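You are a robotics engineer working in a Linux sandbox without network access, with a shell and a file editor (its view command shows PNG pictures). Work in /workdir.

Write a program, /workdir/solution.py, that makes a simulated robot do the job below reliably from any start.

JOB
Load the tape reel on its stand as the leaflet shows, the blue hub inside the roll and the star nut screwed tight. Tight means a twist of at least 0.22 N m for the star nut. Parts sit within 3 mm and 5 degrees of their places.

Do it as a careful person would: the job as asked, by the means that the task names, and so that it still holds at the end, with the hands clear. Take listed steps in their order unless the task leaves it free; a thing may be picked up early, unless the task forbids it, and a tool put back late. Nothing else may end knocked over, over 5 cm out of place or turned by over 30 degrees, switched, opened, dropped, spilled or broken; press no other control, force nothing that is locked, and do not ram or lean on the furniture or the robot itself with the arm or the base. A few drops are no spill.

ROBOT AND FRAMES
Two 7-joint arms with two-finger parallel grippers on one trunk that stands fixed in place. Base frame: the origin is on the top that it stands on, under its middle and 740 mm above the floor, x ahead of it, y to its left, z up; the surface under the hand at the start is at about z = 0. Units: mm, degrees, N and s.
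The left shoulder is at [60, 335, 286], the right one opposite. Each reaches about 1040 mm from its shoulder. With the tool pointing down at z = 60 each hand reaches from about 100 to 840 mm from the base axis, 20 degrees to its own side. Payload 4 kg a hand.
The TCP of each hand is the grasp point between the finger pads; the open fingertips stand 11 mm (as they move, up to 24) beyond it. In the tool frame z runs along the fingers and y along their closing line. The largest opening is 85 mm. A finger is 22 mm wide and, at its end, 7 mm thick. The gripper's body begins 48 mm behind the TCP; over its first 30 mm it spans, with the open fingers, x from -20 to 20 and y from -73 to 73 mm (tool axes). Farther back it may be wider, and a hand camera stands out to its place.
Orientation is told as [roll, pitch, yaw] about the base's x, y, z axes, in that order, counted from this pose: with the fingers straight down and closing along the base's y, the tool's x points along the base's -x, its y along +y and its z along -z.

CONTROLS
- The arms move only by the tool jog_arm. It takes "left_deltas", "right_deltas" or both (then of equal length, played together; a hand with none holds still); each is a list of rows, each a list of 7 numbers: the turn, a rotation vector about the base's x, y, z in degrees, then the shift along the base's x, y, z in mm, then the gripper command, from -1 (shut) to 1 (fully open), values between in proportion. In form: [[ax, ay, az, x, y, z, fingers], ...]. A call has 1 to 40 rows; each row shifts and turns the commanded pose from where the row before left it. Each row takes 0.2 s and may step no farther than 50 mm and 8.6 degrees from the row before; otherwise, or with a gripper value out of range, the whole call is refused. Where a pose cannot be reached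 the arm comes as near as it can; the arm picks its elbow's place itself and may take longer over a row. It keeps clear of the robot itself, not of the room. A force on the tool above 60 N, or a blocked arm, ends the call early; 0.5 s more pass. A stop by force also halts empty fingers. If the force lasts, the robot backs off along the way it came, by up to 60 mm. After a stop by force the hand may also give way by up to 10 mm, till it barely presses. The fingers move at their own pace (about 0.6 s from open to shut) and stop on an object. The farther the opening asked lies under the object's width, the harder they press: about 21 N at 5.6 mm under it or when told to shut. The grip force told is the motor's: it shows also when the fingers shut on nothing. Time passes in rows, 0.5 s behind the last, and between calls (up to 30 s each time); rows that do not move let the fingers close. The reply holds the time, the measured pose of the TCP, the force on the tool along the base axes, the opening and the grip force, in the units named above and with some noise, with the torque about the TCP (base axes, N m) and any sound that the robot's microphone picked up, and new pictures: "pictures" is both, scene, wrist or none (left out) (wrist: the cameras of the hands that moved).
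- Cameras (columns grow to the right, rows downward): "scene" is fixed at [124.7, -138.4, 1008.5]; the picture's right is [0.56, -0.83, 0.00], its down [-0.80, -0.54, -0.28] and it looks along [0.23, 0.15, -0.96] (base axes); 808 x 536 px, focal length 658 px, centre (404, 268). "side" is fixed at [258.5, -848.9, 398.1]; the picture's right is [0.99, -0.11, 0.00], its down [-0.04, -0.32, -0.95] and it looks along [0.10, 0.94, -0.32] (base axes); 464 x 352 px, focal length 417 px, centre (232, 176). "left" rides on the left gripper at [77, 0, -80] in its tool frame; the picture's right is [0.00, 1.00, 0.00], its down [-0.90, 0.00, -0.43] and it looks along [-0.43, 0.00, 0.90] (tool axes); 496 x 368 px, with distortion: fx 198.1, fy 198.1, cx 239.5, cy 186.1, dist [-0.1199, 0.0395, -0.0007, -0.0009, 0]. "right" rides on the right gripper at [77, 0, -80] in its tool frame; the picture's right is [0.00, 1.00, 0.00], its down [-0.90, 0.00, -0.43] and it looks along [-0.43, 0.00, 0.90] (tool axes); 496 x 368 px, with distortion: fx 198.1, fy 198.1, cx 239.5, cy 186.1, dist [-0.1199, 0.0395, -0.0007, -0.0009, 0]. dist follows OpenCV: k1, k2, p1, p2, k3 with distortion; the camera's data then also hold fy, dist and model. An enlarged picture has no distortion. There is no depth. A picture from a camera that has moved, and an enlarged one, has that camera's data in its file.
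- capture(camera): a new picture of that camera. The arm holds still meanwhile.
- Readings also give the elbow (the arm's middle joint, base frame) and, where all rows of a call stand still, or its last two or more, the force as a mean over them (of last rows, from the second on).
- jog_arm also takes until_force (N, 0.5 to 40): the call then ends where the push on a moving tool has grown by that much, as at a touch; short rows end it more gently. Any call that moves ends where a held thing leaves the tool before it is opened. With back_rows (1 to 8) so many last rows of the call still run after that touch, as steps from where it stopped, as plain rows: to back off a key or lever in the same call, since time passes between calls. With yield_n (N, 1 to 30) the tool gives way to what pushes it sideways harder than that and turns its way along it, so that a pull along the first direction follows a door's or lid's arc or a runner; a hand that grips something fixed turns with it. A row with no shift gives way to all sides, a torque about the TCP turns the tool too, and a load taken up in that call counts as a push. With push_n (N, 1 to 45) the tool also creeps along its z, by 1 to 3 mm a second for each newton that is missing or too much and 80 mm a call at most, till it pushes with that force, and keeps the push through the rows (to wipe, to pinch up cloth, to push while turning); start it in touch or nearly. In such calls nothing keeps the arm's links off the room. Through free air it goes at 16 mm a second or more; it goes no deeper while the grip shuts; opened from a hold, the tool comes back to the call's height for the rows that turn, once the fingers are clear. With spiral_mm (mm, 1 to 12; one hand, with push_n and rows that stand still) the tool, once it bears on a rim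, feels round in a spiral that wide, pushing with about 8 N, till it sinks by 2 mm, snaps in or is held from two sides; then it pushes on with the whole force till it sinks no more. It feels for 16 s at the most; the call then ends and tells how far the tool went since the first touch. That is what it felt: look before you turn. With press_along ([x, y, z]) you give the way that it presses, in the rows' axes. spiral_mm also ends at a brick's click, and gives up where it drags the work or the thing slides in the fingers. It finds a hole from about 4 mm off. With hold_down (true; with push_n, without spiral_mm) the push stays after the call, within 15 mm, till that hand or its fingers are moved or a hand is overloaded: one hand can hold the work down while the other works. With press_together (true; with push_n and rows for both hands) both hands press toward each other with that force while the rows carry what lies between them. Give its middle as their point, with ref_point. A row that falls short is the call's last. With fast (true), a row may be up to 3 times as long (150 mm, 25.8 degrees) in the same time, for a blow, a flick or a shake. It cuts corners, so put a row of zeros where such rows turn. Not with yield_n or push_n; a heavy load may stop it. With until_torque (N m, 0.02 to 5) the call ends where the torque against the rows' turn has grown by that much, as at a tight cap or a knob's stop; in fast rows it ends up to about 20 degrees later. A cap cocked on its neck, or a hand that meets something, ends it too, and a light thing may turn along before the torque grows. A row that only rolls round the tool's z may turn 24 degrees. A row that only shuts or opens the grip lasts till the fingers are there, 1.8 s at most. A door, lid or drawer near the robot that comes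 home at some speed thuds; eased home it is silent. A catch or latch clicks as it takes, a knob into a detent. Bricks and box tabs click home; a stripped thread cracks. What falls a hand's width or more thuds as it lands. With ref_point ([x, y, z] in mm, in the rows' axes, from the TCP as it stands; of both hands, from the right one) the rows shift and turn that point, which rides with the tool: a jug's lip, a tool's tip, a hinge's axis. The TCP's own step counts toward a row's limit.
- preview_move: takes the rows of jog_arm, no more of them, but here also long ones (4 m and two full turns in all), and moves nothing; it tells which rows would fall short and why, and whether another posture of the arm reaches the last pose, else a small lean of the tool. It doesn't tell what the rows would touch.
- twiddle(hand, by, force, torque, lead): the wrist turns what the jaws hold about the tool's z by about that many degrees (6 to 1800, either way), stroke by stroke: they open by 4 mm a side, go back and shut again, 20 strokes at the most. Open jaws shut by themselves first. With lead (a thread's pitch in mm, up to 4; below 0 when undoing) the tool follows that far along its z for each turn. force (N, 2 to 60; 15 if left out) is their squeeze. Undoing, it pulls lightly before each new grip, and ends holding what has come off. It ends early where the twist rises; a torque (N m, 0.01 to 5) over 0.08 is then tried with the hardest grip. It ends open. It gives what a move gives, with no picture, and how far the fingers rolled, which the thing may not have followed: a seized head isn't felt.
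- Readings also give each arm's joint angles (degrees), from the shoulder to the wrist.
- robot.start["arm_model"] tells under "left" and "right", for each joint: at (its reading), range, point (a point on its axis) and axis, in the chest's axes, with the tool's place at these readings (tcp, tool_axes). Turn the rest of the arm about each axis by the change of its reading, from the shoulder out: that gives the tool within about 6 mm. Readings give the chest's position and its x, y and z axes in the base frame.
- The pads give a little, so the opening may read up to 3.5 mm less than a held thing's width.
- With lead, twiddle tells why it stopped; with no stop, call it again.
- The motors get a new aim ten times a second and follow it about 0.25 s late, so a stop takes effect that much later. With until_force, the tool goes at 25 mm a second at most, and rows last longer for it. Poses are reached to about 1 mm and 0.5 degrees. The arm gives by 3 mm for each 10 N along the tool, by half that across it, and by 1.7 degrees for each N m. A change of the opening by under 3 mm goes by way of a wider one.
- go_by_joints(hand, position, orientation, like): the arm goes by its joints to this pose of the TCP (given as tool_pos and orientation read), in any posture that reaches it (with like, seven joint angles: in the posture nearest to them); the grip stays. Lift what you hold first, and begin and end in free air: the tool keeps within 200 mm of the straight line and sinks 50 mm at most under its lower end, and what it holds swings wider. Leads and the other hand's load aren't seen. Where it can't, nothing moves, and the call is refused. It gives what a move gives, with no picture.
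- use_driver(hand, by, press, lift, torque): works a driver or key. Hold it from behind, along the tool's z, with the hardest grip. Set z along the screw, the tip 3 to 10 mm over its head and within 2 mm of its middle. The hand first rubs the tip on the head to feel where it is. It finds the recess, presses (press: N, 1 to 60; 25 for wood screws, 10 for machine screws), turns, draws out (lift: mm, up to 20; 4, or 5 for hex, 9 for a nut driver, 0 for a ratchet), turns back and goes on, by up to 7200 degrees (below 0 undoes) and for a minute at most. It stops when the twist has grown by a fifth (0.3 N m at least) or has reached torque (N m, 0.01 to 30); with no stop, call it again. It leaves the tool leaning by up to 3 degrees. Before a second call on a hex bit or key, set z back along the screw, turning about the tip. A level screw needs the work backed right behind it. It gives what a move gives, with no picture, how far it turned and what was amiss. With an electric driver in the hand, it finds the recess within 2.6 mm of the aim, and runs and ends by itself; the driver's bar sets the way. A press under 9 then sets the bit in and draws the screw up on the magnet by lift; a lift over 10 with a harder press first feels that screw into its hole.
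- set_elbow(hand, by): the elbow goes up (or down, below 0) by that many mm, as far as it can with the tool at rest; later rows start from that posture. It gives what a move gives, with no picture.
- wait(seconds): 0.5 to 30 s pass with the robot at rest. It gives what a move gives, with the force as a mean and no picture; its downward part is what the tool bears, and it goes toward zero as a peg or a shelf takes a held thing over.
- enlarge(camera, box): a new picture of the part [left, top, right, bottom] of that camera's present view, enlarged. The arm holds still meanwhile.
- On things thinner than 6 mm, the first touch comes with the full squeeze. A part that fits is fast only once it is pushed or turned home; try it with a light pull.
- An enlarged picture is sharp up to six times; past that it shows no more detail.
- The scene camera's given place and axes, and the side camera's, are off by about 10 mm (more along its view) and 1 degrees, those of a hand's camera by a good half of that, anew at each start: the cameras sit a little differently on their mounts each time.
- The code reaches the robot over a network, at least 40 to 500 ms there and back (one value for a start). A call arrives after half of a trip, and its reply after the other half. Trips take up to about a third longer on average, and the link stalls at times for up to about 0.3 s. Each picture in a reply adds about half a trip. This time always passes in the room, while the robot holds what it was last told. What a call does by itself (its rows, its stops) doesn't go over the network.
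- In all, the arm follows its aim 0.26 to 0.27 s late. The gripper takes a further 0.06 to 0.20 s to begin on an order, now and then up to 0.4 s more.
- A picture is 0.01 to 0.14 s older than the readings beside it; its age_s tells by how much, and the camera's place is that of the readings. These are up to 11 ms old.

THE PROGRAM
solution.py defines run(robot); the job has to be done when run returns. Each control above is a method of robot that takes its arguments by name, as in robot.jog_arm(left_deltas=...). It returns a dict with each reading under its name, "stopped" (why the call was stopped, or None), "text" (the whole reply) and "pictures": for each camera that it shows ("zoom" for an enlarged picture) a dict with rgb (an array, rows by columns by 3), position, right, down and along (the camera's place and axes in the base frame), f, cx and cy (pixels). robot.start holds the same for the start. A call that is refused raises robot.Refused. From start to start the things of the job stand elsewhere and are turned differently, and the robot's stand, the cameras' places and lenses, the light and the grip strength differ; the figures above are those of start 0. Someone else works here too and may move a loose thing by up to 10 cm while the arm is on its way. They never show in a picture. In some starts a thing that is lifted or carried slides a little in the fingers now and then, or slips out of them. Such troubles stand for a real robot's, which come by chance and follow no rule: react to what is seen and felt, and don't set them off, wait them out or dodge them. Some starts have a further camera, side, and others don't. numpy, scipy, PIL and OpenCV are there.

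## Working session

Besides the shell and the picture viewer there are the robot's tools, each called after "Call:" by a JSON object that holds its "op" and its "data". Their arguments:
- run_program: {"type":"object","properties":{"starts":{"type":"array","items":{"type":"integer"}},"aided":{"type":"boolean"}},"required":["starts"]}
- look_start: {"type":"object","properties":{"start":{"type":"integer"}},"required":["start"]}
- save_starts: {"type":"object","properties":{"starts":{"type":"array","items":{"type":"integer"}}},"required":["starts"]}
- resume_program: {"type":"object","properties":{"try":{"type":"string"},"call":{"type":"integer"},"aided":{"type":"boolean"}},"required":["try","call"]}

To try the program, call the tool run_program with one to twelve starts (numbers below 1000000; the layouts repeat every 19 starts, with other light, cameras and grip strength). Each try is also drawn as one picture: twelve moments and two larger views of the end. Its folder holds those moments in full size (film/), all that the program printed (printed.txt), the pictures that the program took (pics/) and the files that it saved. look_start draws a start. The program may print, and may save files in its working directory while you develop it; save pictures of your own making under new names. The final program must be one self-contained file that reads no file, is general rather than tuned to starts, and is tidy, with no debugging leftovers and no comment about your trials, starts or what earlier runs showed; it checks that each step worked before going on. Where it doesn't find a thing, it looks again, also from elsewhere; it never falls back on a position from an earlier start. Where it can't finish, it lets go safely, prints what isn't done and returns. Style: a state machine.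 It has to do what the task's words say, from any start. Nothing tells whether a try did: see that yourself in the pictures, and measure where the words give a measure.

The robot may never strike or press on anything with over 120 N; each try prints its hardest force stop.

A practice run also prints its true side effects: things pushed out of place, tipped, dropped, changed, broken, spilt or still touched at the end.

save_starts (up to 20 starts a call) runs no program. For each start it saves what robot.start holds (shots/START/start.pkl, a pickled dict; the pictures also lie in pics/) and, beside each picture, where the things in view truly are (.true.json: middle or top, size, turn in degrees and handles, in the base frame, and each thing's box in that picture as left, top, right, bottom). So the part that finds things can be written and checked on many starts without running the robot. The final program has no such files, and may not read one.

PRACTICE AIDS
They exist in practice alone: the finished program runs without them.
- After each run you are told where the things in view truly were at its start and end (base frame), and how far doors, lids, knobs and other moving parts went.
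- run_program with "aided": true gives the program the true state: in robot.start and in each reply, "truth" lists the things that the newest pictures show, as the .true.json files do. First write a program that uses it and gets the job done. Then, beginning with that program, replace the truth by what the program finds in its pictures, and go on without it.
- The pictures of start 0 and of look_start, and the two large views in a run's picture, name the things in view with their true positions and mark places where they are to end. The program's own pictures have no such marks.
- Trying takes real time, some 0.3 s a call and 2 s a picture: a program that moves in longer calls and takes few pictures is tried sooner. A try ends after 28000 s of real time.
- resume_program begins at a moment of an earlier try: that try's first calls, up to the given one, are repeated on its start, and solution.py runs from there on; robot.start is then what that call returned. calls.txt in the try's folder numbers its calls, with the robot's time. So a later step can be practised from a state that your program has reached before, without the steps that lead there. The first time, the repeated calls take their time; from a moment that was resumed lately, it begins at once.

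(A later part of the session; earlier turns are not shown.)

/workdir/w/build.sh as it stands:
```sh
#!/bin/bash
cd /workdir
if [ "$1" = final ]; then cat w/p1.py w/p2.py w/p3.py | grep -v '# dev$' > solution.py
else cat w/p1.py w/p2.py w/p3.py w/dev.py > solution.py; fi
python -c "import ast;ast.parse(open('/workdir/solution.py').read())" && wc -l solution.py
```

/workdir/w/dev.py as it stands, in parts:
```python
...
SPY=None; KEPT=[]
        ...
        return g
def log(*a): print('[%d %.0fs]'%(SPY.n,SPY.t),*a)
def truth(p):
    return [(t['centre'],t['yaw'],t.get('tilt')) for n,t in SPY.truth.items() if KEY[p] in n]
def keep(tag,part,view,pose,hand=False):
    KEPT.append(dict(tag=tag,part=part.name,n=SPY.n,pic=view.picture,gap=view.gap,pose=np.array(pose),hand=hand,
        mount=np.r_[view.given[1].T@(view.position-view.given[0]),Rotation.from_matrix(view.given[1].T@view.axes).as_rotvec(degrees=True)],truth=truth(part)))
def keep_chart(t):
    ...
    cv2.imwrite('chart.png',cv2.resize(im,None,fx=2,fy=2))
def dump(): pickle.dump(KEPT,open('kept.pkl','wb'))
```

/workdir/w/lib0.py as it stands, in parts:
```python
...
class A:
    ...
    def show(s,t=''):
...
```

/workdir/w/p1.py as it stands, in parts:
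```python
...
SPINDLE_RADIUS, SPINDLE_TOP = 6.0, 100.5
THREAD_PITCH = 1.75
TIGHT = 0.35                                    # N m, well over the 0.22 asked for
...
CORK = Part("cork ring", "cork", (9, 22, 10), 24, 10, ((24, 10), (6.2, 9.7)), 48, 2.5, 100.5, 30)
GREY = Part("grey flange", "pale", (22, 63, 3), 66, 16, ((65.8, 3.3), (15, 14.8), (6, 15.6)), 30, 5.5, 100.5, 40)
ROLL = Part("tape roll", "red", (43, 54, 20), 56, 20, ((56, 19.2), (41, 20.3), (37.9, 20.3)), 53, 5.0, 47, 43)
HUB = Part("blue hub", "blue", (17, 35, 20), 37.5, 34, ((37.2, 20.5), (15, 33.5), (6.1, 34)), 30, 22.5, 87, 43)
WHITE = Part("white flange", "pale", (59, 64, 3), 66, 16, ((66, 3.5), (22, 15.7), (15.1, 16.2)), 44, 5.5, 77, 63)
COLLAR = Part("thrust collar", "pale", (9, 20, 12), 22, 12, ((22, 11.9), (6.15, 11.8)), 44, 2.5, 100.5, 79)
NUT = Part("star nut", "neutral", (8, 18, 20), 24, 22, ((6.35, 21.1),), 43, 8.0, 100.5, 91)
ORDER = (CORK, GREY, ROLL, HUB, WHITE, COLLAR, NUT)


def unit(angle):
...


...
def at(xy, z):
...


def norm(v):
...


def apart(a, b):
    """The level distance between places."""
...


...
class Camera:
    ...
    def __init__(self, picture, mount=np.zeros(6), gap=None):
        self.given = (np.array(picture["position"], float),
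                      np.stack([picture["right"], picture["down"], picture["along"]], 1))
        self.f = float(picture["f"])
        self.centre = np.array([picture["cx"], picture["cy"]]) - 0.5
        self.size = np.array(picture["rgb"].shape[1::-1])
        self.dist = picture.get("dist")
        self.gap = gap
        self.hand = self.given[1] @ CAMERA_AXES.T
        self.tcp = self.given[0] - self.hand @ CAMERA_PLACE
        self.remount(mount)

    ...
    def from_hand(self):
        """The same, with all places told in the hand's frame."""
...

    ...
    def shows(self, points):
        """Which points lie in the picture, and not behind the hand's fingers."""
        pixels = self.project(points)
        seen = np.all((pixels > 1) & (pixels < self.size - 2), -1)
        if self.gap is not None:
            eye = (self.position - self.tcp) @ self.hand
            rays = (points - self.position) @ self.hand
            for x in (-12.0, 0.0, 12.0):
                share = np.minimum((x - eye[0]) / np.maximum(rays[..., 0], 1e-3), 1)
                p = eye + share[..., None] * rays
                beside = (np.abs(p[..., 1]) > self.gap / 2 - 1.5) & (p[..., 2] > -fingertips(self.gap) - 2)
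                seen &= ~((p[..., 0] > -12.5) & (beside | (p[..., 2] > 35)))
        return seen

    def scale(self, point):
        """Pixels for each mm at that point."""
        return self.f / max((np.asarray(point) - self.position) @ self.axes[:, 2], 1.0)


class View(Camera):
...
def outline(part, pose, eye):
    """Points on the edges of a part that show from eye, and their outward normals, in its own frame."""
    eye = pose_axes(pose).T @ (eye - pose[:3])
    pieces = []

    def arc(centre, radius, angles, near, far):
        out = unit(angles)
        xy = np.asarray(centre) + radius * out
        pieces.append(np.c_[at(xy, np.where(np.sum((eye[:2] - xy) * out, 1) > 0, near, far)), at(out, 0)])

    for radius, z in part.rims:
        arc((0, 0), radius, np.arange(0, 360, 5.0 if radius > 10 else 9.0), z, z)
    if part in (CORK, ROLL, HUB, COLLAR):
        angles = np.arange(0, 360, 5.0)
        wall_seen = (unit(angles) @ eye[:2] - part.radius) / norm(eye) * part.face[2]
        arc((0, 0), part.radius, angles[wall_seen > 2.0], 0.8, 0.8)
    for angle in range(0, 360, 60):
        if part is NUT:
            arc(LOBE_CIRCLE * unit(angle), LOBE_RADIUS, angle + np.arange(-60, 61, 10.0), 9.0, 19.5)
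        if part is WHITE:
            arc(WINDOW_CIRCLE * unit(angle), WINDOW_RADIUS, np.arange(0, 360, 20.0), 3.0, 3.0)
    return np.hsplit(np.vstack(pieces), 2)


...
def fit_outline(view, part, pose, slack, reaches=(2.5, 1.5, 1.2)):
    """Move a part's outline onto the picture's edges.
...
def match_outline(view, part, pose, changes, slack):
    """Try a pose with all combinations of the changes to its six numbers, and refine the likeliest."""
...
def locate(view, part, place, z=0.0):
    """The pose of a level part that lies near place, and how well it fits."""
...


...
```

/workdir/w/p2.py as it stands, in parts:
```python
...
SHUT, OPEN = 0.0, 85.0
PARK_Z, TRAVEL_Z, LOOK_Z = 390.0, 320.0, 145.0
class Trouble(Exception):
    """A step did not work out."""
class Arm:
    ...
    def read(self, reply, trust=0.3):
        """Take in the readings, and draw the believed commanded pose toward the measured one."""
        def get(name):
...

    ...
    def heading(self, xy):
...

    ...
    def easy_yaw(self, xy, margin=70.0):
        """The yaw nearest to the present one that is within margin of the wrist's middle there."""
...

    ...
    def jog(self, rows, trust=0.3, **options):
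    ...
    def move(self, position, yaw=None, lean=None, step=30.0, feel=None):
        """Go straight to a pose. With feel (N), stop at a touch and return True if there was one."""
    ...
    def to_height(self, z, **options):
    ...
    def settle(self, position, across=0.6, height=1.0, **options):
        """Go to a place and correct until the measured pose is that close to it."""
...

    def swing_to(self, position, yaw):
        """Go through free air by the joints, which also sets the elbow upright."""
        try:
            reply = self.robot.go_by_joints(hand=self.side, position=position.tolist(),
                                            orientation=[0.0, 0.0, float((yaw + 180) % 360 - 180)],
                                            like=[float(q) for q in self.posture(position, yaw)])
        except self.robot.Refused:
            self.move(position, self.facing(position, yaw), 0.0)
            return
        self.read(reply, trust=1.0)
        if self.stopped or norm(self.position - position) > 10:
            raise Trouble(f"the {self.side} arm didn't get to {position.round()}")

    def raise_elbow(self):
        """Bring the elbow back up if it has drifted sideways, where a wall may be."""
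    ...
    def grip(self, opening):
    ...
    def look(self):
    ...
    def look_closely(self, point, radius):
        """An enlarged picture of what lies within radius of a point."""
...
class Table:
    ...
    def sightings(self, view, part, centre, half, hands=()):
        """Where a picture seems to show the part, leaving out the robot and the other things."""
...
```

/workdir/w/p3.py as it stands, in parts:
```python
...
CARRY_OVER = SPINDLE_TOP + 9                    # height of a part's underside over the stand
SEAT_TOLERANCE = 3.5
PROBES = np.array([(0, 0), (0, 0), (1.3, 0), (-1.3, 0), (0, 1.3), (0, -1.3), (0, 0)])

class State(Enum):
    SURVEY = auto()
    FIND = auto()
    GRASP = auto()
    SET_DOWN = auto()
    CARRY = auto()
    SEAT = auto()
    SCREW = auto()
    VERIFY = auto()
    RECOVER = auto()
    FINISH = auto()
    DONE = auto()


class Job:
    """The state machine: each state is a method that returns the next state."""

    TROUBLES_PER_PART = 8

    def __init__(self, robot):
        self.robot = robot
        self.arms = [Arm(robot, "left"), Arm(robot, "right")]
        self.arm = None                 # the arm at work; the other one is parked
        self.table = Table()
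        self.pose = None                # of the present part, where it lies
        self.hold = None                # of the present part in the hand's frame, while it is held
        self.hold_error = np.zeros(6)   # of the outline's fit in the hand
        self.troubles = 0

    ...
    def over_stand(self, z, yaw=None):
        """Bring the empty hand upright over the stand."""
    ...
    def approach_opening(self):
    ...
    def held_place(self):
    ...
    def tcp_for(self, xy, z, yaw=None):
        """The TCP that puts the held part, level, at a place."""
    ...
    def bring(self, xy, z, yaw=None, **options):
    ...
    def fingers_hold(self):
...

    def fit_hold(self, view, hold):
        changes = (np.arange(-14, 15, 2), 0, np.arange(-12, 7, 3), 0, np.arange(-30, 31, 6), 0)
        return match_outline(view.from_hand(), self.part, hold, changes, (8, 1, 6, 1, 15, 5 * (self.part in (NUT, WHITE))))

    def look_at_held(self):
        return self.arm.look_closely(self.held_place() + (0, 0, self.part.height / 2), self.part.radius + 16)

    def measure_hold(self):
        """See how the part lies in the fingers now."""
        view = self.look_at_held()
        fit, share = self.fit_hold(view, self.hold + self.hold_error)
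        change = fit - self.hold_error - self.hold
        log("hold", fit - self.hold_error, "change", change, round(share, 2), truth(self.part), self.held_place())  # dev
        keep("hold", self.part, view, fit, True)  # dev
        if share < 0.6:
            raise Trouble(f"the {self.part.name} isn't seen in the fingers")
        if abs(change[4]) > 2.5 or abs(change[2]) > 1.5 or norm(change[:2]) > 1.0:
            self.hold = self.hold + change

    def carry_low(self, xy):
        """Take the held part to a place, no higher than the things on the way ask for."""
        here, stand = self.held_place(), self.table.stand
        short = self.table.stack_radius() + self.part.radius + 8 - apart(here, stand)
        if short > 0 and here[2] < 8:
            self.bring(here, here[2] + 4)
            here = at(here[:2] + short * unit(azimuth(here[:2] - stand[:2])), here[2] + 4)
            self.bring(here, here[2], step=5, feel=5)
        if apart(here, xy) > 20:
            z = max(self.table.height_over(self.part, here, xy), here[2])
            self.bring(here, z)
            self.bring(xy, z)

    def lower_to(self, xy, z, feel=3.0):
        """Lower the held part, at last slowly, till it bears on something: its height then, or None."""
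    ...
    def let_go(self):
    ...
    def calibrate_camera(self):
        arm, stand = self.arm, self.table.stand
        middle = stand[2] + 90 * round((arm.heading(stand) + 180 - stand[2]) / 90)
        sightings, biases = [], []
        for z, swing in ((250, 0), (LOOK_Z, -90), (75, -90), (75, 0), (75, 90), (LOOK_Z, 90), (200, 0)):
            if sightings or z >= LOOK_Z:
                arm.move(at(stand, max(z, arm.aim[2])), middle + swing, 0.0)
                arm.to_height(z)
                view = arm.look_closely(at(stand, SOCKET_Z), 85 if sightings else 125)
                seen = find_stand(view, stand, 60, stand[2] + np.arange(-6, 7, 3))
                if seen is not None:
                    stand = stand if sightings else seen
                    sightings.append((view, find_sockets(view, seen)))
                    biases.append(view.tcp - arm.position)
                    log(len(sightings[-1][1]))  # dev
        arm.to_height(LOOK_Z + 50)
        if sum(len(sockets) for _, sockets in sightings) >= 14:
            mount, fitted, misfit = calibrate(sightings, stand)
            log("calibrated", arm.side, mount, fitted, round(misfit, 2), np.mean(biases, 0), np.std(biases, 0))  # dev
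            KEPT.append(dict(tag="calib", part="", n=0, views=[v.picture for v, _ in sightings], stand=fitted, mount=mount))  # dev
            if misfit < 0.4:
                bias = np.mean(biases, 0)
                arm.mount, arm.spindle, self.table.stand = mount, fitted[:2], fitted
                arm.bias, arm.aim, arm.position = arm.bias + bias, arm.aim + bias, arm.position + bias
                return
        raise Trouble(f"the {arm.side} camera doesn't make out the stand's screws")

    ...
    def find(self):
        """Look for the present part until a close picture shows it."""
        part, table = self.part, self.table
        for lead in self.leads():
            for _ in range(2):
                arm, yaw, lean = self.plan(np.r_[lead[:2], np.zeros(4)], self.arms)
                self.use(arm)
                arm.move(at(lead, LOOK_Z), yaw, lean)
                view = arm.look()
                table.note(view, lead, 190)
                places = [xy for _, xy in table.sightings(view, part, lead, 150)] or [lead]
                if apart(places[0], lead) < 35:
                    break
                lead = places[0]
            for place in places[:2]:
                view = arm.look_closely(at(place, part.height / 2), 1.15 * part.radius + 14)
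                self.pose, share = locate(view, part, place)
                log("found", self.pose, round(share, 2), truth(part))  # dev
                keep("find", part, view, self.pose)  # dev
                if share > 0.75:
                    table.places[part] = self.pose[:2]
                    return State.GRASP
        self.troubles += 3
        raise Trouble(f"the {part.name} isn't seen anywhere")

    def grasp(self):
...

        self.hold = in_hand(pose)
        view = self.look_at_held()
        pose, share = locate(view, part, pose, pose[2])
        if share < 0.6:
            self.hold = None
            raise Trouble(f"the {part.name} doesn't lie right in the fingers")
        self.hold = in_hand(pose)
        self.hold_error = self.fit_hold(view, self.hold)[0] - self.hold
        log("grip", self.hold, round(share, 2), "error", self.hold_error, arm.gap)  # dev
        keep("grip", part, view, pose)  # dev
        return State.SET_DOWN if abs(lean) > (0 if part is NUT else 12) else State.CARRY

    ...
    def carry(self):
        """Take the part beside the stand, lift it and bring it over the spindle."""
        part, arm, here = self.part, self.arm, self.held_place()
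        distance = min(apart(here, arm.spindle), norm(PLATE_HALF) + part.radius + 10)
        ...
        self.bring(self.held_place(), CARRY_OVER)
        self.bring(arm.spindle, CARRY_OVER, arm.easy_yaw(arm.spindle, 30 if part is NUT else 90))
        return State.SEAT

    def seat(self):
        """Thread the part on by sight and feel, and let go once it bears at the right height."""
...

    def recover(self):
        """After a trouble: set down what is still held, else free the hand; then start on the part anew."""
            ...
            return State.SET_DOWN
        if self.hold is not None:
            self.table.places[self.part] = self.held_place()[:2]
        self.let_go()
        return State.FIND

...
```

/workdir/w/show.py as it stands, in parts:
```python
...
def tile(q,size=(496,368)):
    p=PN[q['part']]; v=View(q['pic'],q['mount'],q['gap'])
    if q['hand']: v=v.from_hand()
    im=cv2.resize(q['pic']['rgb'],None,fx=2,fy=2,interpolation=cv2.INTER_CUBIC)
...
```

View /workdir/w/t.png

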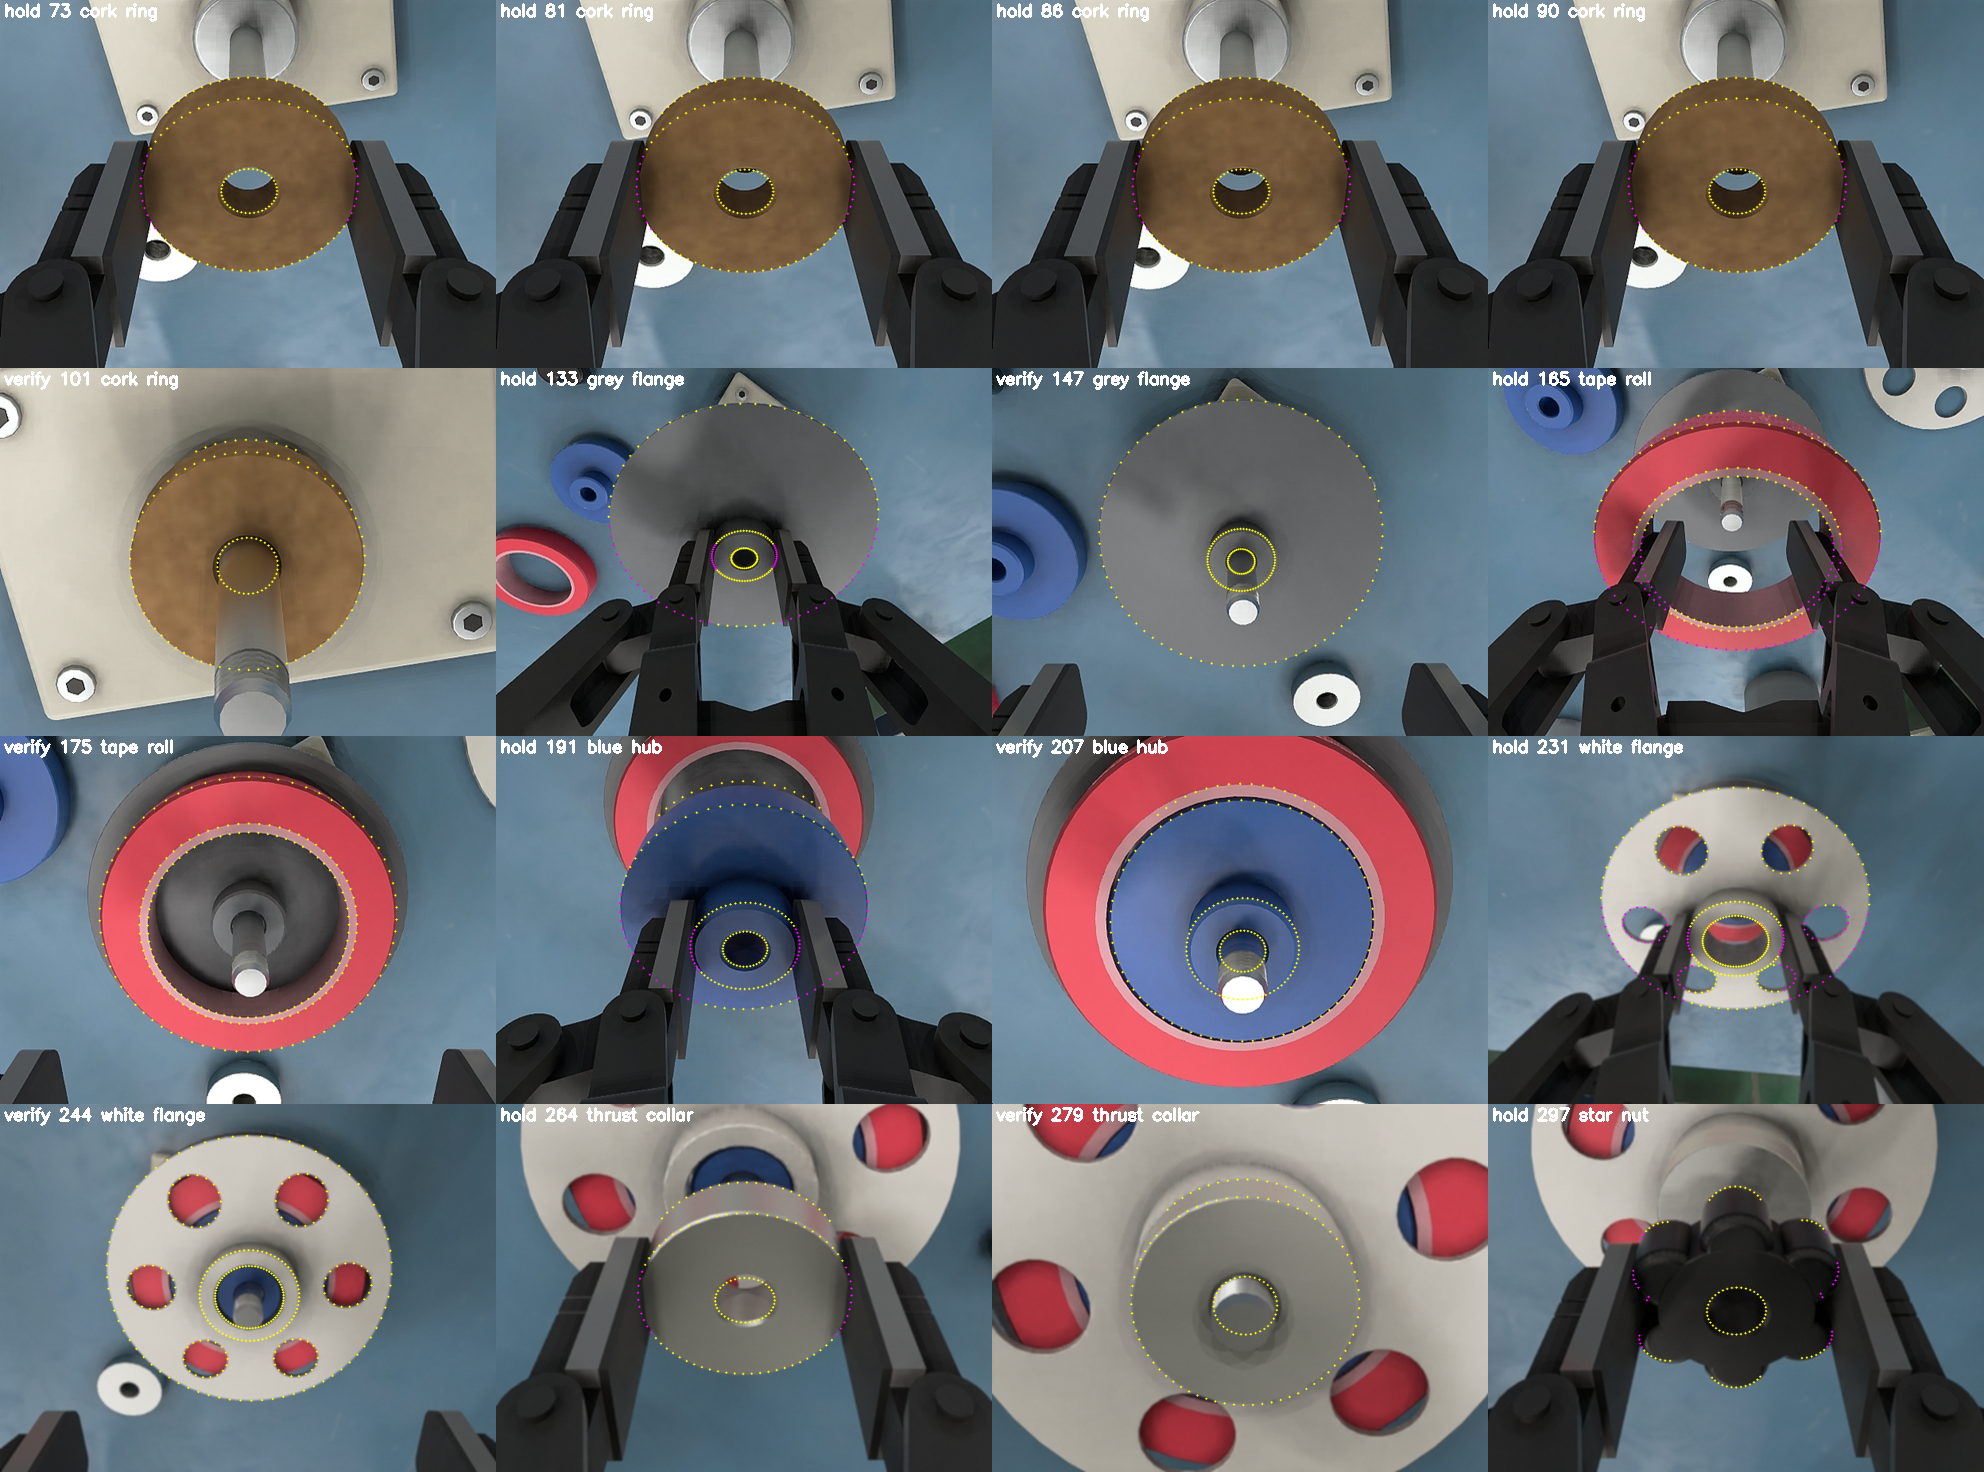

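```bash
cd /workdir; python - <<'EOF'
s=open('w/p1.py').read()
s=s.replace("""    if part in (CORK, ROLL, HUB, COLLAR):
        angles = np.arange(0, 360, 5.0)
        wall_seen = (unit(angles) @ eye[:2] - part.radius) / norm(eye) * part.face[2]
        arc((0, 0), part.radius, angles[wall_seen > 2.0], 0.8, 0.8)
""","""    if part in FOOT:
        angles = np.arange(0, 360, 5.0)
        wall_seen = (unit(angles) @ eye[:2] - part.radius) / norm(eye) * part.face[2]
        arc((0, 0), part.radius, angles[wall_seen > 2.0], FOOT[part], FOOT[part])
""")
s=s.replace("""ORDER = (CORK, GREY, ROLL, HUB, WHITE, COLLAR, NUT)
""","""ORDER = (CORK, GREY, ROLL, HUB, WHITE, COLLAR, NUT)
FOOT = {CORK: 0.8, ROLL: 1.3, HUB: 3.5, COLLAR: 0.8}    # height of the lower edge of the outer wall
""")
s=s.replace("""        self.gap = gap
""","""        self.gap = gap
        self.spindle = None             # its place, if it may hide something
""")
s=s.replace("""                seen &= ~((p[..., 0] > -12.5) & (beside | (p[..., 2] > 35)))
""","""                seen &= ~((p[..., 0] > -12.5) & (beside | (p[..., 2] > 35)))
        if self.spindle is not None:
            rays = self.position - points
            nearest = np.sum((self.spindle - points[..., :2]) * rays[..., :2], -1) / apart(rays, (0, 0)) ** 2
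            share = np.clip(nearest, 0, np.maximum(SPINDLE_TOP - points[..., 2], 0) / rays[..., 2])
            seen &= (apart(points + share[..., None] * rays, self.spindle) > 7.5) | (points[..., 2] > SPINDLE_TOP)
""")
open('w/p1.py','w').write(s)
s=open('w/p2.py').read()
s=s.replace("""    def swing_to(self""","""    def circle_down(self, centre, radius, depth, feel):
        \"\"\"Wind round an upright line while sinking slowly from a point on it, until a touch.\"\"\"
        steps = np.arange(1, 33)
        path = centre + at(radius * np.minimum(steps / 4, 1)[:, None] * unit(45 * steps), -depth * steps / 32)
        shifts = np.diff(np.vstack([self.aim, path]), axis=0)
        self.aim = path[-1]
        self.jog(np.c_[np.zeros((32, 3)), shifts], until_force=feel)

    def swing_to(self""")
open('w/p2.py','w').write(s)
s=open('w/p3.py').read()
s=s.replace("PROBES = np.array([(0, 0), (0, 0), (1.3, 0), (-1.3, 0), (0, 1.3), (0, -1.3), (0, 0)])","PROBES = np.array([(0, 0), (0, 0), (2, 0), (-2, 0), (0, 1.5), (0, -1.5)])    # along the hand's x and y")
s=s.replace("        self.hold_error = np.zeros(6)   # of the outline's fit in the hand\n","")
a=s.index("    def fit_hold"); b=s.index("    def look_at_held")
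s=s[:a]+s[b:]
a=s.index("    def measure_hold"); b=s.index("    def carry_low")
s=s[:a]+'''    def measure_hold(self):
        """See whether the part still lies in the fingers as it did, and if not, how it lies now."""
        part, view = self.part, self.look_at_held().from_hand()
        steady, steady_share = fit_outline(view, part, self.hold, (2, 1, 0, 0, 0, 0), (1.5, 1.2))
        changes = (np.arange(-14, 15, 2), 0, np.arange(-12, 7, 3), 0, np.arange(-30, 31, 6), 0)
        slid, share = match_outline(view, part, self.hold, changes, (8, 1, 6, 1, 15, 5 * (part in (NUT, WHITE))))
        log("hold steady", steady - self.hold, round(steady_share, 2), "slid", slid - self.hold, round(share, 2), truth(part), self.held_place())  # dev
        keep("hold", part, view, slid, True)  # dev
        if share < 0.6:
            raise Trouble(f"the {part.name} isn't seen in the fingers")
        self.hold = steady if steady_share > share - 0.12 else slid

'''+s[b:]
s=s.replace("""        self.hold_error = self.fit_hold(view, self.hold)[0] - self.hold
        log("grip", self.hold, round(share, 2), "error", self.hold_error, arm.gap)  # dev
""","""        log("grip", self.hold, round(share, 2), arm.gap)  # dev
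""")
s=s.replace("((250, 0), (LOOK_Z, -90), (75, -90), (75, 0), (75, 90), (LOOK_Z, 90), (200, 0))","((250, -90), (LOOK_Z, -90), (75, -90), (75, 0), (75, 90))")
s=s.replace("""                arm.move(at(stand, max(z, arm.aim[2])), middle + swing, 0.0)
                arm.to_height(z)
""","""                arm.move(at(stand, z), middle + swing, 0.0)
""")
s=s.replace("""                    log(len(sightings[-1][1]))  # dev
""","").replace("        arm.to_height(LOOK_Z + 50)\n","        arm.move(at(stand, LOOK_Z + 30), middle + 45)\n")
a=s.index("    def seat(self)"); b=s.index("    def recover(self)")
s=s[:a]+'''    def thread(self):
        """Get the part onto what guides it, by sight and by feel."""
        part, arm = self.part, self.arm
        for probe in PROBES:
            self.measure_hold()
            if part is NUT and (abs(self.hold[4]) > 4 or norm(self.hold[:2]) > 2.5):
                raise Trouble("the star nut has slid in the fingers")
            xy = arm.spindle + arm.axes[:2, :2] @ probe
            if self.held_place()[2] > part.entry + 12:
                if apart(self.held_place(), xy) > 3:
                    self.bring(xy, CARRY_OVER)
                self.bring(xy, part.entry + 8, step=5, feel=4)
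            self.bring(xy, part.entry + 4, step=3, feel=4)
            if apart(self.held_place(), xy) > 0.7:
                arm.settle(self.tcp_for(xy, part.entry + 4), 0.7, 2.0)
            log("at entry", self.held_place() - at(arm.spindle, part.entry))  # dev
            touched = self.bring(xy, part.entry - 6, step=0.8, feel=3)
            if part is NUT and touched:
                return State.SCREW
            if touched and self.held_place()[2] > part.entry - 2.5:
                log("mouth", self.held_place() - at(arm.spindle, part.entry))  # dev
                arm.circle_down(self.tcp_for(xy, self.held_place()[2]), 1.3, 4.5, feel=7)
                log("circled", arm.stopped, self.held_place() - at(arm.spindle, part.entry), arm.force)  # dev
                touched = self.bring(self.held_place(), part.entry - 6, step=0.8, feel=4)
            if not touched or self.held_place()[2] < part.entry - 2.5:
                return State.SEAT
            arm.to_height(arm.aim[2] + 5, step=2)
        raise Trouble(f"the {part.name} doesn't go onto the spindle")

    def seat(self):
        """Slide the part down, giving way to the spindle, and let go once it bears at the right height."""
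        part, arm = self.part, self.arm
        xy = (arm.spindle + self.held_place()[:2]) / 2
        for feel in (3.5, 4, 5, 6, 8, 10):
            height = self.held_place()[2] if arm.stopped and self.held_place()[2] < part.seat + 1 else self.lower_to(xy, part.seat, feel)
            log("bears at", height, self.held_place()[:2] - arm.spindle, arm.force, arm.torque)  # dev
            if height is None:
                raise Trouble(f"the {part.name} met nothing at its seat")
            if abs(height - part.seat) < SEAT_TOLERANCE:
                self.let_go()
                return State.VERIFY
            if norm(arm.force[:2]) > 1.5:
                xy = self.held_place()[:2] + 0.15 * arm.force[:2]
            else:
                arm.circle_down(self.tcp_for(xy, height + 1), 1.0, 4.5, feel=feel + 3)
                xy = self.held_place()[:2]
        raise Trouble(f"the {part.name} doesn't go down to its seat")

    def screw(self):
        """Run the nut down, stroke by stroke in the middle of the wrist's range, and try its twist."""
        arm = self.arm
        self.hold, turned = None, 0.0
        while turned < 2600:
            start = arm.yaw
            reply = arm.read(self.robot.twiddle(hand=arm.side, by=120, lead=THREAD_PITCH, torque=TIGHT, force=15), trust=1.0)
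            turned += reply["fingers rolled"]
            log("twiddle", reply["stopped"], arm.position, start, arm.yaw, arm.gap, reply["fingers rolled"], reply["strokes"], arm.elbow, truth(NUT))  # dev
            if arm.stopped:
                break
            arm.opening = self.approach_opening() + 4
            arm.move(at(arm.spindle, arm.aim[2]), start)
            arm.raise_elbow()
        arm.grip(SHUT)
        arm.jog([[0, 0, -0.5, 0, 0, 0]] * 30, trust=1.0, until_torque=TIGHT - 0.05)
        log("twist", turned, arm.torque, arm.stopped, arm.gap, arm.yaw)  # dev
        tight = bool(arm.stopped) and self.fingers_hold()
        self.let_go()
        if not tight:
            raise Trouble("the star nut isn't tight")
        return State.VERIFY

    def verify(self):
        """See that the part sits level, in the middle and at its height."""
        part, arm = self.part, self.arm
        self.over_stand(part.seat + 115, arm.yaw)
        view = arm.look_closely(at(arm.spindle, part.seat + part.height / 2), part.radius + 14)
        view.spindle = arm.spindle
        pose, share = locate(view, part, arm.spindle, part.seat)
        log("verify", pose - np.r_[arm.spindle, part.seat, 0, 0, 0], round(share, 2), truth(part), "free", fit_outline(view, part, pose, (5, 5, 2, 2, 2, 0))[0] - np.r_[arm.spindle, part.seat, 0, 0, 0])  # dev
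        keep("verify", part, view, pose)  # dev
        if share < 0.55:
            raise Trouble(f"the {part.name} isn't seen on the stand")
        if apart(pose, arm.spindle) > 1.8:
            raise Trouble(f"the {part.name} isn't on its seat")
        self.table.loaded.append(part)
        self.table.places.pop(part, None)
        self.troubles = 0
        return State.FINISH if part is NUT else State.FIND

'''+s[b:]
s=s.replace("""        self.bring(arm.spindle, CARRY_OVER, arm.easy_yaw(arm.spindle, 30 if part is NUT else 90))
        return State.SEAT""","""        yaw = arm.heading(arm.spindle) + 240 if part is NUT else arm.easy_yaw(arm.spindle, 90)
        self.bring(arm.spindle, CARRY_OVER, yaw)
        return State.THREAD""")
s=s.replace("    SEAT = auto()\n","    THREAD = auto()\n    SEAT = auto()\n")
s=s.replace("""        if self.hold is not None:
            self.table.places[self.part] = self.held_place()[:2]
        self.let_go()
        return State.FIND""","""        if self.hold is None:
            self.let_go()
            return State.FIND
        place = self.table.places[self.part] = self.held_place()[:2]
        log("LOST at", self.held_place(), self.arm.gap)  # dev
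        self.let_go()
        log("LOST truth", self.arm.look() and truth(self.part))  # dev
        return State.VERIFY if apart(place, self.arm.spindle) < 10 else State.FIND""")
s=s.replace("TROUBLES_PER_PART = 8","TROUBLES_PER_PART = 5")
s=s.replace("""        self.troubles += 3
""","""        self.troubles += 5
""")
open('w/p3.py','w').write(s)
s=open('w/dev.py').read()
s=s.replace("""def keep(tag,part,view,pose,hand=False):
""","""def keep(tag,part,view,pose,hand=False):
    a=[a for a in JOB.arms if a is JOB.arm][0]
""").replace("mount=np.r_[view.given[1].T@(view.position-view.given[0]),Rotation.from_matrix(view.given[1].T@view.axes).as_rotvec(degrees=True)]","mount=a.mount,spindle=view.spindle")
s+='''
_init=Job.__init__
def _i(s,r):
    global JOB; JOB=s; _init(s,r)
Job.__init__=_i
'''
s=s.replace("def log(*a): print('[%d %.0fs]'%(SPY.n,SPY.t),*a)","def log(*a): print('[%d %.0fs]'%(SPY.n,SPY.t),*[x.replace('the force on the tool changed by as much as was asked; the commanded pose now lies on the row\\'s line, as far along as the tool got','touch') if isinstance(x,str) else x for x in a])")
s=s.replace("def dump(): pickle.dump(KEPT,open('kept.pkl','wb'))","def dump():\n    pickle.dump(KEPT,open('kept.pkl','wb')); print('.'*1500)")
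open('w/dev.py','w').write(s)
s=open('w/show.py').read()
s=s.replace("    if q['hand']","    v.spindle=q.get('spindle')\n    if q['hand']")
open('w/show.py','w').write(s)
EOF
sed -i "s/; print('.'\*1500)//" w/dev.py; w/build.sh
```

```text
1205 solution.py
```

Call:
{"op": "run_program", "data": {"starts": [1,2,8,18], "aided": true}}

```text
start 1: the program ran to its end; ended at 642 s after 310 calls; force stops 0; side effects: none; picture: runs/016_start1/film.png
truly, at the start (base frame, mm): cork brake ring middle [305.0, 64.0, 5.0], turned 22.0 degrees; grey flange middle [462.0, 529.0, 8.0], turned -108.0 degrees; fresh tape roll middle [370.0, 344.0, 10.0], turned -115.0 degrees; blue core hub middle [209.0, 383.0, 17.0], turned -179.0 degrees; white flange middle [155.0, -130.0, 8.0], turned -103.0 degrees; thrust collar middle [399.0, 52.0, 6.0], turned 32.0 degrees; star nut middle [362.0, -36.0, 11.0], turned -64.0 degrees; leaflet middle [649.0, 177.0, 133.0], turned -87.0 degrees
truly, at the end (base frame, mm): cork brake ring middle [332.0, 190.0, 35.0], turned 21.0 degrees; grey flange middle [332.0, 190.0, 48.0], turned -109.0 degrees; fresh tape roll middle [332.0, 190.0, 53.0], turned -115.0 degrees; blue core hub middle [332.0, 190.0, 60.0], turned 180.0 degrees; white flange middle [332.0, 190.0, 71.0], turned -104.0 degrees; thrust collar middle [332.0, 190.0, 85.0], turned 31.0 degrees; star nut middle [332.0, 190.0, 101.0], turned -19.0 degrees
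0.0 2 [193.8 -54.3 575.3] [([332.0, 190.0, 108.0], 3.0, 0)]
[271 458s] twiddle None [331.13 190.36 127.76] 302.5 182.5 64.6 120.0 2 [191.7 -56.7 576.4] [([332.0, 190.0, 108.0], -118.0, 0)]
[273 472s] twiddle None [332.33 190.46 127.36] 302.5 182.8 64.6 120.0 2 [199.1 -55.9 574.9] [([332.0, 190.0, 107.0], 123.0, 0)]
[274 476s] elbow [269.2 -89.8 561.7]
[275 478s]    -> [255.4 -87.5 566.8]
[276 486s] twiddle None [331.73 190.26 127.06] 302.5 182.2 64.1 120.0 2 [192.4 -53.7 573. ] [([332.0, 190.0, 107.0], 2.0, 0)]
[278 499s] twiddle None [331.13 190.56 126.36] 302.5 182.4 64.4 120.0 2 [191.8 -55.4 575.4] [([332.0, 190.0, 106.0], -118.0, 0)]
[279 504s] elbow [265.7 -89.6 564.3]
[280 505s]    -> [253.1 -86.4 565.9]
[281 513s] twiddle None [331.93 191.06 125.66] 302.5 182.39999999999998 64.4 120.0 2 [190.2 -52.8 574.4] [([332.0, 190.0, 105.0], 122.0, 0)]
[283 526s] twiddle None [331.83 190.66 125.76] 302.5 182.7 64.2 120.0 2 [193.  -52.6 573.2] [([332.0, 190.0, 105.0], 2.0, 0)]
[285 539s] twiddle None [331.43 190.46 124.36] 302.5 182.4 64.1 120.0 2 [191.  -56.9 575.7] [([332.0, 190.0, 104.0], -118.0, 0)]
[287 552s] twiddle None [332.33 190.26 124.26] 302.5 182.5 64.1 120.0 2 [194.9 -55.4 575.7] [([332.0, 190.0, 104.0], 122.0, 0)]
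[288 557s] elbow [267.7 -92.  562. ]
[289 558s]    -> [250.9 -83.9 566.5]
[290 566s] twiddle None [331.73 190.26 124.96] 302.5 182.7 64.0 120.0 2 [193.5 -53.1 573.5] [([332.0, 190.0, 103.0], 2.0, 0)]
[292 579s] twiddle None [331.83 190.36 124.46] 302.5 182.4 64.3 120.0 2 [192.3 -55.9 574.1] [([332.0, 190.0, 103.0], -118.0, 0)]
[294 592s] twiddle None [331.53 190.66 123.86] 302.5 182.5 64.3 120.0 2 [192.6 -54.9 574.5] [([332.0, 190.0, 102.0], 122.0, 0)]
[296 605s] twiddle None [331.73 190.36 122.86] 302.5 182.90000000000003 63.9 120.0 2 [199.3 -57.1 574.1] [([332.0, 190.0, 101.0], 3.0, 0)]
[297 610s] elbow [266.5 -88.7 562.5]
[298 611s]    -> [252.9 -86.1 566.9]
[299 624s] twiddle the twist at the wrist rose to the torque asked for [331.73 190.06 122.86] 302.5 281.8 64.0 16.0 2 [244.5 -78.1 570.5] [([332.0, 190.0, 101.0], -19.0, 0)]
[301 627s] twist 1816.0 [-0.01  0.04 -0.06] stopped in row 4 (right hand): the torque grew by the amount asked; the commanded pose is now the measured one 43.2 281.5
[305 632s] == VERIFY star nut
[307 633s] verify [-0.02  0.24  0.    0.    0.   40.31] 0.97 [([332.0, 190.0, 101.0], -19.0, 0)] free [-0.1  -0.25 -0.66 -0.73  0.33 40.31]
[307 633s] == FINISH star nut
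The reel is loaded and the star nut is tight.

start 2: the program ran to its end; ended at 689 s after 302 calls; force stops 0; side effects: none; picture: runs/016_start2/film.png
truly, at the start (base frame, mm): cork brake ring middle [311.0, -79.0, 5.0], turned -166.0 degrees; grey flange middle [165.0, -100.0, 8.0], turned 161.0 degrees; fresh tape roll middle [234.0, 86.0, 10.0], turned 157.0 degrees; blue core hub middle [694.0, 108.0, 17.0], turned 117.0 degrees; white flange middle [813.0, -134.0, 8.0], turned 177.0 degrees; thrust collar middle [634.0, -31.0, 6.0], turned -51.0 degrees; star nut middle [410.0, 76.0, 11.0], turned 49.0 degrees; leaflet middle [455.0, 311.0, 133.0], turned 5.0 degrees
truly, at the end (base frame, mm): cork brake ring middle [460.0, -18.0, 35.0], turned -166.0 degrees; grey flange middle [460.0, -18.0, 48.0], turned 162.0 degrees; fresh tape roll middle [460.0, -18.0, 53.0], turned 157.0 degrees; blue core hub middle [460.0, -18.0, 60.0], turned 117.0 degrees; white flange middle [461.0, -17.0, 71.0], turned 177.0 degrees; thrust collar middle [460.0, -18.0, 85.0], turned -51.0 degrees; star nut middle [460.0, -18.0, 101.0], turned 17.0 degrees; leaflet middle [455.0, 311.0, 133.0], turned 5.0 degrees
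-18.0, 108.0], 38.0, 0)]
[263 504s] twiddle None [459.91 -17.19 127.88] 278.5 158.5 64.3 120.0 2 [ 247.4 -157.6  621.6] [([460.0, -18.0, 108.0], -82.0, 0)]
[265 517s] twiddle None [460.01 -17.49 127.78] 278.5 158.6 64.2 120.0 2 [ 249.1 -157.8  619.9] [([460.0, -18.0, 107.0], 158.0, 0)]
[266 522s] elbow [ 304.3 -229.6  613.3]
[267 523s]    -> [ 286.7 -211.5  616.6]
[268 531s] twiddle None [460.01 -17.39 126.98] 278.5 158.3 64.4 120.0 2 [ 244.9 -152.3  619. ] [([460.0, -18.0, 107.0], 38.0, 0)]
[270 544s] twiddle None [460.21 -17.49 126.68] 278.5 158.4 64.4 120.0 2 [ 248.8 -159.5  620.1] [([460.0, -18.0, 106.0], -82.0, 0)]
[271 549s] elbow [ 306.3 -229.5  610.1]
[272 550s]    -> [ 289.3 -208.3  617.6]
[273 559s] twiddle None [460.31 -17.39 125.98] 278.5 158.6 64.1 120.0 2 [ 244.8 -151.2  617.7] [([460.0, -18.0, 105.0], 158.0, 0)]
[275 572s] twiddle None [459.81 -17.19 125.38] 278.5 158.5 64.4 120.0 2 [ 246.2 -158.4  619.5] [([460.0, -18.0, 105.0], 38.0, 0)]
[277 585s] twiddle None [459.91 -16.79 124.98] 278.5 158.3 64.4 120.0 2 [ 249.7 -161.1  621.4] [([460.0, -18.0, 104.0], -82.0, 0)]
[279 598s] twiddle None [459.71 -17.29 124.58] 278.5 158.8 64.0 120.0 2 [ 245.8 -158.3  620.3] [([460.0, -18.0, 104.0], 158.0, 0)]
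[281 612s] twiddle None [461.11 -17.69 123.78] 278.5 158.5 64.5 120.0 2 [ 251.2 -166.6  617.4] [([460.0, -18.0, 103.0], 38.0, 0)]
[282 616s] elbow [ 308.4 -228.   611.2]
[283 618s]    -> [ 292.1 -210.5  616.5]
[284 626s] twiddle None [460.11 -17.39 123.38] 278.5 158.7 64.5 120.0 2 [ 247.9 -151.2  619.4] [([460.0, -18.0, 103.0], -81.0, 0)]
[286 640s] twiddle None [460.41 -17.29 122.18] 278.5 158.2 64.2 120.0 2 [ 249.8 -159.6  620.5] [([460.0, -18.0, 102.0], 158.0, 0)]
[287 645s] elbow [ 308.  -228.5  609. ]
[288 646s]    -> [ 288.6 -203.8  617.5]
[289 654s] twiddle None [459.81 -17.19 121.58] 278.5 158.8 64.3 120.0 2 [ 244.4 -143.8  620.2] [([460.0, -18.0, 101.0], 39.0, 0)]
[291 672s] twiddle the twist at the wrist rose to the torque asked for [460.31 -16.69 121.58] 278.5 258.0 64.3 17.0 2 [ 289.8 -206.3  613.1] [([460.0, -18.0, 101.0], 17.0, 0)]
[293 675s] twist 1817.0 [ 0.02 -0.01 -0.08] stopped in row 3 (right hand): the torque grew by the amount asked; the commanded pose is now the measured one 43.6 257.7
[297 680s] == VERIFY star nut
[299 681s] verify [-0.32  0.42  0.    0.    0.   16.31] 0.83 [([460.0, -18.0, 101.0], 17.0, 0)] free [-0.39 -0.2  -0.93 -0.91 -0.04 16.31]
[299 681s] == FINISH star nut
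The reel is loaded and the star nut is tight.

start 8: the program ran to its end; ended at 798 s after 306 calls; force stops 0; side effects: none; picture: runs/016_start8/film.png
truly, at the start (base frame, mm): cork brake ring middle [440.0, 92.0, 5.0], turned 147.0 degrees; grey flange middle [446.0, 424.0, 8.0], turned 107.0 degrees; fresh tape roll middle [217.0, 242.0, 10.0], turned 35.0 degrees; blue core hub middle [156.0, 92.0, 17.0], turned -10.0 degrees; white flange middle [477.0, -276.0, 8.0], turned 40.0 degrees; thrust collar middle [153.0, 0.0, 6.0], turned 147.0 degrees; star nut middle [371.0, 211.0, 11.0], turned -102.0 degrees; leaflet middle [660.0, 61.0, 133.0], turned -93.0 degrees
truly, at the end (base frame, mm): cork brake ring middle [332.0, 90.0, 35.0], turned 139.0 degrees; grey flange middle [332.0, 90.0, 48.0], turned 112.0 degrees; fresh tape roll middle [333.0, 90.0, 53.0], turned 35.0 degrees; blue core hub middle [332.0, 90.0, 60.0], turned -10.0 degrees; white flange middle [333.0, 90.0, 71.0], turned 41.0 degrees; thrust collar middle [332.0, 90.0, 85.0], turned 147.0 degrees; star nut middle [332.0, 90.0, 101.0], turned 177.0 degrees
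widdle None [331.43  90.7  130.83] 198.5 78.4 63.9 120.0 2 [258.4 304.5 655.4] [([332.0, 90.0, 110.0], 78.0, 0)]
[267 578s] twiddle None [332.63  91.5  130.53] 198.5 78.20000000000002 64.3 120.0 2 [249.9 300.4 660.1] [([332.0, 90.0, 109.0], -42.0, 0)]
[269 592s] twiddle None [333.13  90.9  130.43] 198.5 78.29999999999998 64.3 120.0 2 [235.1 284.3 667.7] [([332.0, 90.0, 108.0], -162.0, 0)]
[271 606s] twiddle None [332.63  92.1  129.93] 198.5 78.6 64.0 120.0 2 [239.  285.4 663.9] [([332.0, 90.0, 108.0], 78.0, 0)]
[273 619s] twiddle None [332.23  90.9  129.83] 198.5 78.5 64.3 120.0 2 [234.3 282.8 665.7] [([332.0, 90.0, 107.0], -42.0, 0)]
[275 633s] twiddle None [332.33  90.8  128.83] 198.5 78.6 64.3 120.0 2 [236.2 284.7 666.2] [([332.0, 90.0, 107.0], -162.0, 0)]
[277 647s] twiddle None [332.83  91.8  129.33] 198.5 78.5 63.8 120.0 2 [235.2 283.5 668.9] [([332.0, 90.0, 106.0], 78.0, 0)]
[279 661s] twiddle None [332.33  90.7  128.33] 198.5 78.6 64.4 120.0 2 [235.2 282.6 668.5] [([332.0, 90.0, 105.0], -42.0, 0)]
[281 675s] twiddle None [332.23  90.8  128.23] 198.5 78.5 64.4 120.0 2 [232.3 277.8 667.7] [([332.0, 90.0, 105.0], -162.0, 0)]
[283 689s] twiddle None [332.03  90.6  127.73] 198.5 78.6 64.1 120.0 2 [231.6 279.1 668. ] [([332.0, 90.0, 104.0], 78.0, 0)]
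[285 703s] twiddle None [332.03  90.9  127.23] 198.5 78.5 64.3 120.0 2 [231.4 279.9 666.7] [([332.0, 90.0, 104.0], -41.0, 0)]
[287 717s] twiddle None [332.33  91.3  126.63] 198.5 78.6 64.3 120.0 2 [233.7 282.1 665.3] [([332.0, 90.0, 103.0], -161.0, 0)]
[289 730s] twiddle None [332.23  91.   126.33] 198.5 78.30000000000001 63.9 120.0 2 [233.9 276.6 666.5] [([332.0, 90.0, 103.0], 79.0, 0)]
[291 744s] twiddle None [332.23  91.2  126.43] 198.5 78.6 64.1 120.0 2 [232.6 278.2 665.6] [([332.0, 90.0, 102.0], -41.0, 0)]
[293 758s] twiddle None [332.03  89.8  125.93] 198.5 78.3 64.1 120.0 2 [228.8 279.4 666.8] [([332.0, 90.0, 101.0], -161.0, 0)]
[295 777s] twiddle the twist at the wrist rose to the torque asked for [331.23  90.9  125.73] 198.5 178.6 64.1 17.0 2 [189.4 230.6 673. ] [([332.0, 90.0, 101.0], 177.0, 0)]
[297 781s] twist 1817.0 [-0.02  0.   -0.04] stopped in row 4 (left hand): the torque grew by the amount asked; the commanded pose is now the measured one 43.2 178.1
[301 787s] == VERIFY star nut
[303 788s] verify [ 0.24 -0.09  0.    0.    0.   -3.39] 0.88 [([332.0, 90.0, 101.0], 177.0, 0)] free [-0.3  -0.05 -0.58  0.04  1.03 -3.39]
[303 788s] == FINISH star nut
The reel is loaded and the star nut is tight.

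start 18: the program ran to its end; ended at 260 s after 111 calls; force stops 0; side effects: none; picture: runs/016_start18/film.png
truly, at the start (base frame, mm): cork brake ring middle [567.0, 118.0, 5.0], turned 15.0 degrees; grey flange middle [887.0, 31.0, 8.0], turned 118.0 degrees; fresh tape roll middle [600.0, -91.0, 10.0], turned 178.0 degrees; blue core hub middle [696.0, 27.0, 17.0], turned 171.0 degrees; white flange middle [245.0, 64.0, 8.0], turned -38.0 degrees; thrust collar middle [320.0, -105.0, 6.0], turned 115.0 degrees; star nut middle [475.0, 197.0, 11.0], turned -25.0 degrees; leaflet middle [453.0, -281.0, 133.0], turned -179.0 degrees
truly, at the end (base frame, mm): cork brake ring middle [540.0, 18.0, 35.0], turned 6.0 degrees; grey flange middle [887.0, 31.0, 8.0], turned 118.0 degrees; fresh tape roll middle [600.0, -91.0, 10.0], turned 178.0 degrees; blue core hub middle [696.0, 27.0, 17.0], turned 171.0 degrees; white flange middle [245.0, 64.0, 8.0], turned -38.0 degrees; thrust collar middle [320.0, -105.0, 6.0], turned 115.0 degrees; star nut middle [475.0, 197.0, 11.0], turned -25.0 degrees; leaflet middle [453.0, -281.0, 133.0], turned -179.0 degrees
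ound [566.62 117.46   0.     0.     0.     0.  ] 0.98 [([567.0, 118.0, 5.0], 15.0, 0)]
[35 84s] == GRASP cork ring
[35 84s] plan [2.4, 'left', 247.0, 0.0]
[39 91s] low [566.86 117.47   0.     0.     0.     0.  ] 0.98 [([567.0, 118.0, 5.0], 15.0, 0)]
[44 97s] grip [  -0.37   -0.06  -24.25    0.     -0.   -246.95] 0.99 47.1
[44 97s] == CARRY cork ring
[46 101s] == THREAD cork ring
[47 101s] hold steady [0.02 0.14 0.   0.   0.   0.  ] 0.9 slid [ 0.45  0.11 -0.49 -0.25 -0.08  0.  ] 0.9 [([539.0, 17.0, 115.0], 5.0, 0)] [538.76  16.08 109.5 ]
[48 103s] at entry [-0.16  0.19  3.9 ]
[49 106s] == SEAT cork ring
[50 108s] stop stopped in row 4 (left hand): touch [539.83  17.21 111.95] [0.2 0.3 0. ] [-0.03  0.07 -0.03] 47.1
[50 108s] bears at 87.69931680891548 [0.58 0.18] [0.2 0.3 0. ] [-0.03  0.07 -0.03]
[53 121s] stop stopped in row 10 (left hand): touch [539.13  16.81  54.45] [-0.4 -0.2  0.6] [-0.03  0.02 -0.02] 47.1
[53 121s] bears at 30.203226479726418 [ 0.07 -0.09] [-0.4 -0.2  0.6] [-0.03  0.02 -0.02]
[57 126s] == VERIFY cork ring
[59 127s] verify [ 0.21 -0.16  0.    0.    0.    0.  ] 0.95 [([540.0, 18.0, 35.0], 6.0, 0)] free [-0.02 -0.53 -0.97 -0.32  0.12  0.  ]
[59 127s] == FIND grey flange
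[59 127s] plan [24.0, 'left', 159.7, 40.0]
[62 131s] found [887.4   32.29   0.     0.     0.     0.  ] 0.61 [([887.0, 31.0, 8.0], 118.0, 0)]
[65 139s] lead 0.8984547257423401 [233.45  68.27]
[67 144s] lead 0.7811005711555481 [242.45  83.27]
[67 144s] lead 0.750386655330658 [ 683.45 -333.73]
[69 151s] lead 1.2887849807739258 [887.45  23.27]
[69 151s] plan [24.0, 'left', 159.5, 40.0]
[72 156s] found [887.44  32.2    0.     0.     0.     0.  ] 0.67 [([887.0, 31.0, 8.0], 118.0, 0)]
[72 156s] lead 0.9179374575614929 [242.45  56.27]
[72 156s] plan [106.5, 'left', 123.4, 0.0]
[75 163s] found [244.01  63.5    0.     0.     0.     0.  ] 0.66 [([887.0, 31.0, 8.0], 118.0, 0)]
[80 176s] lead 1.298579454421997 [887.45  26.27]
[80 176s] plan [27.0, 'left', 159.7, 40.0]
[84 184s] found [887.31  32.06   0.     0.     0.     0.  ] 0.65 [([887.0, 31.0, 8.0], 118.0, 0)]
[93 209s] lead 1.2777185440063477 [887.45  32.27]
[93 209s] plan [25.8, 'left', 160.0, 38.0]
[100 227s] found [887.24  32.11   0.     0.     0.     0.  ] 0.67 [([887.0, 31.0, 8.0], 118.0, 0)]
[106 250s] elbow [ 337.  -219.2  584.4]
[107 251s]    -> [ 308.6 -192.9  595.4]
find: the grey flange isn't seen anywhere
[108 251s] == FINISH grey flange
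Not done: grey flange, tape roll, blue hub, white flange, thrust collar, star nut
```

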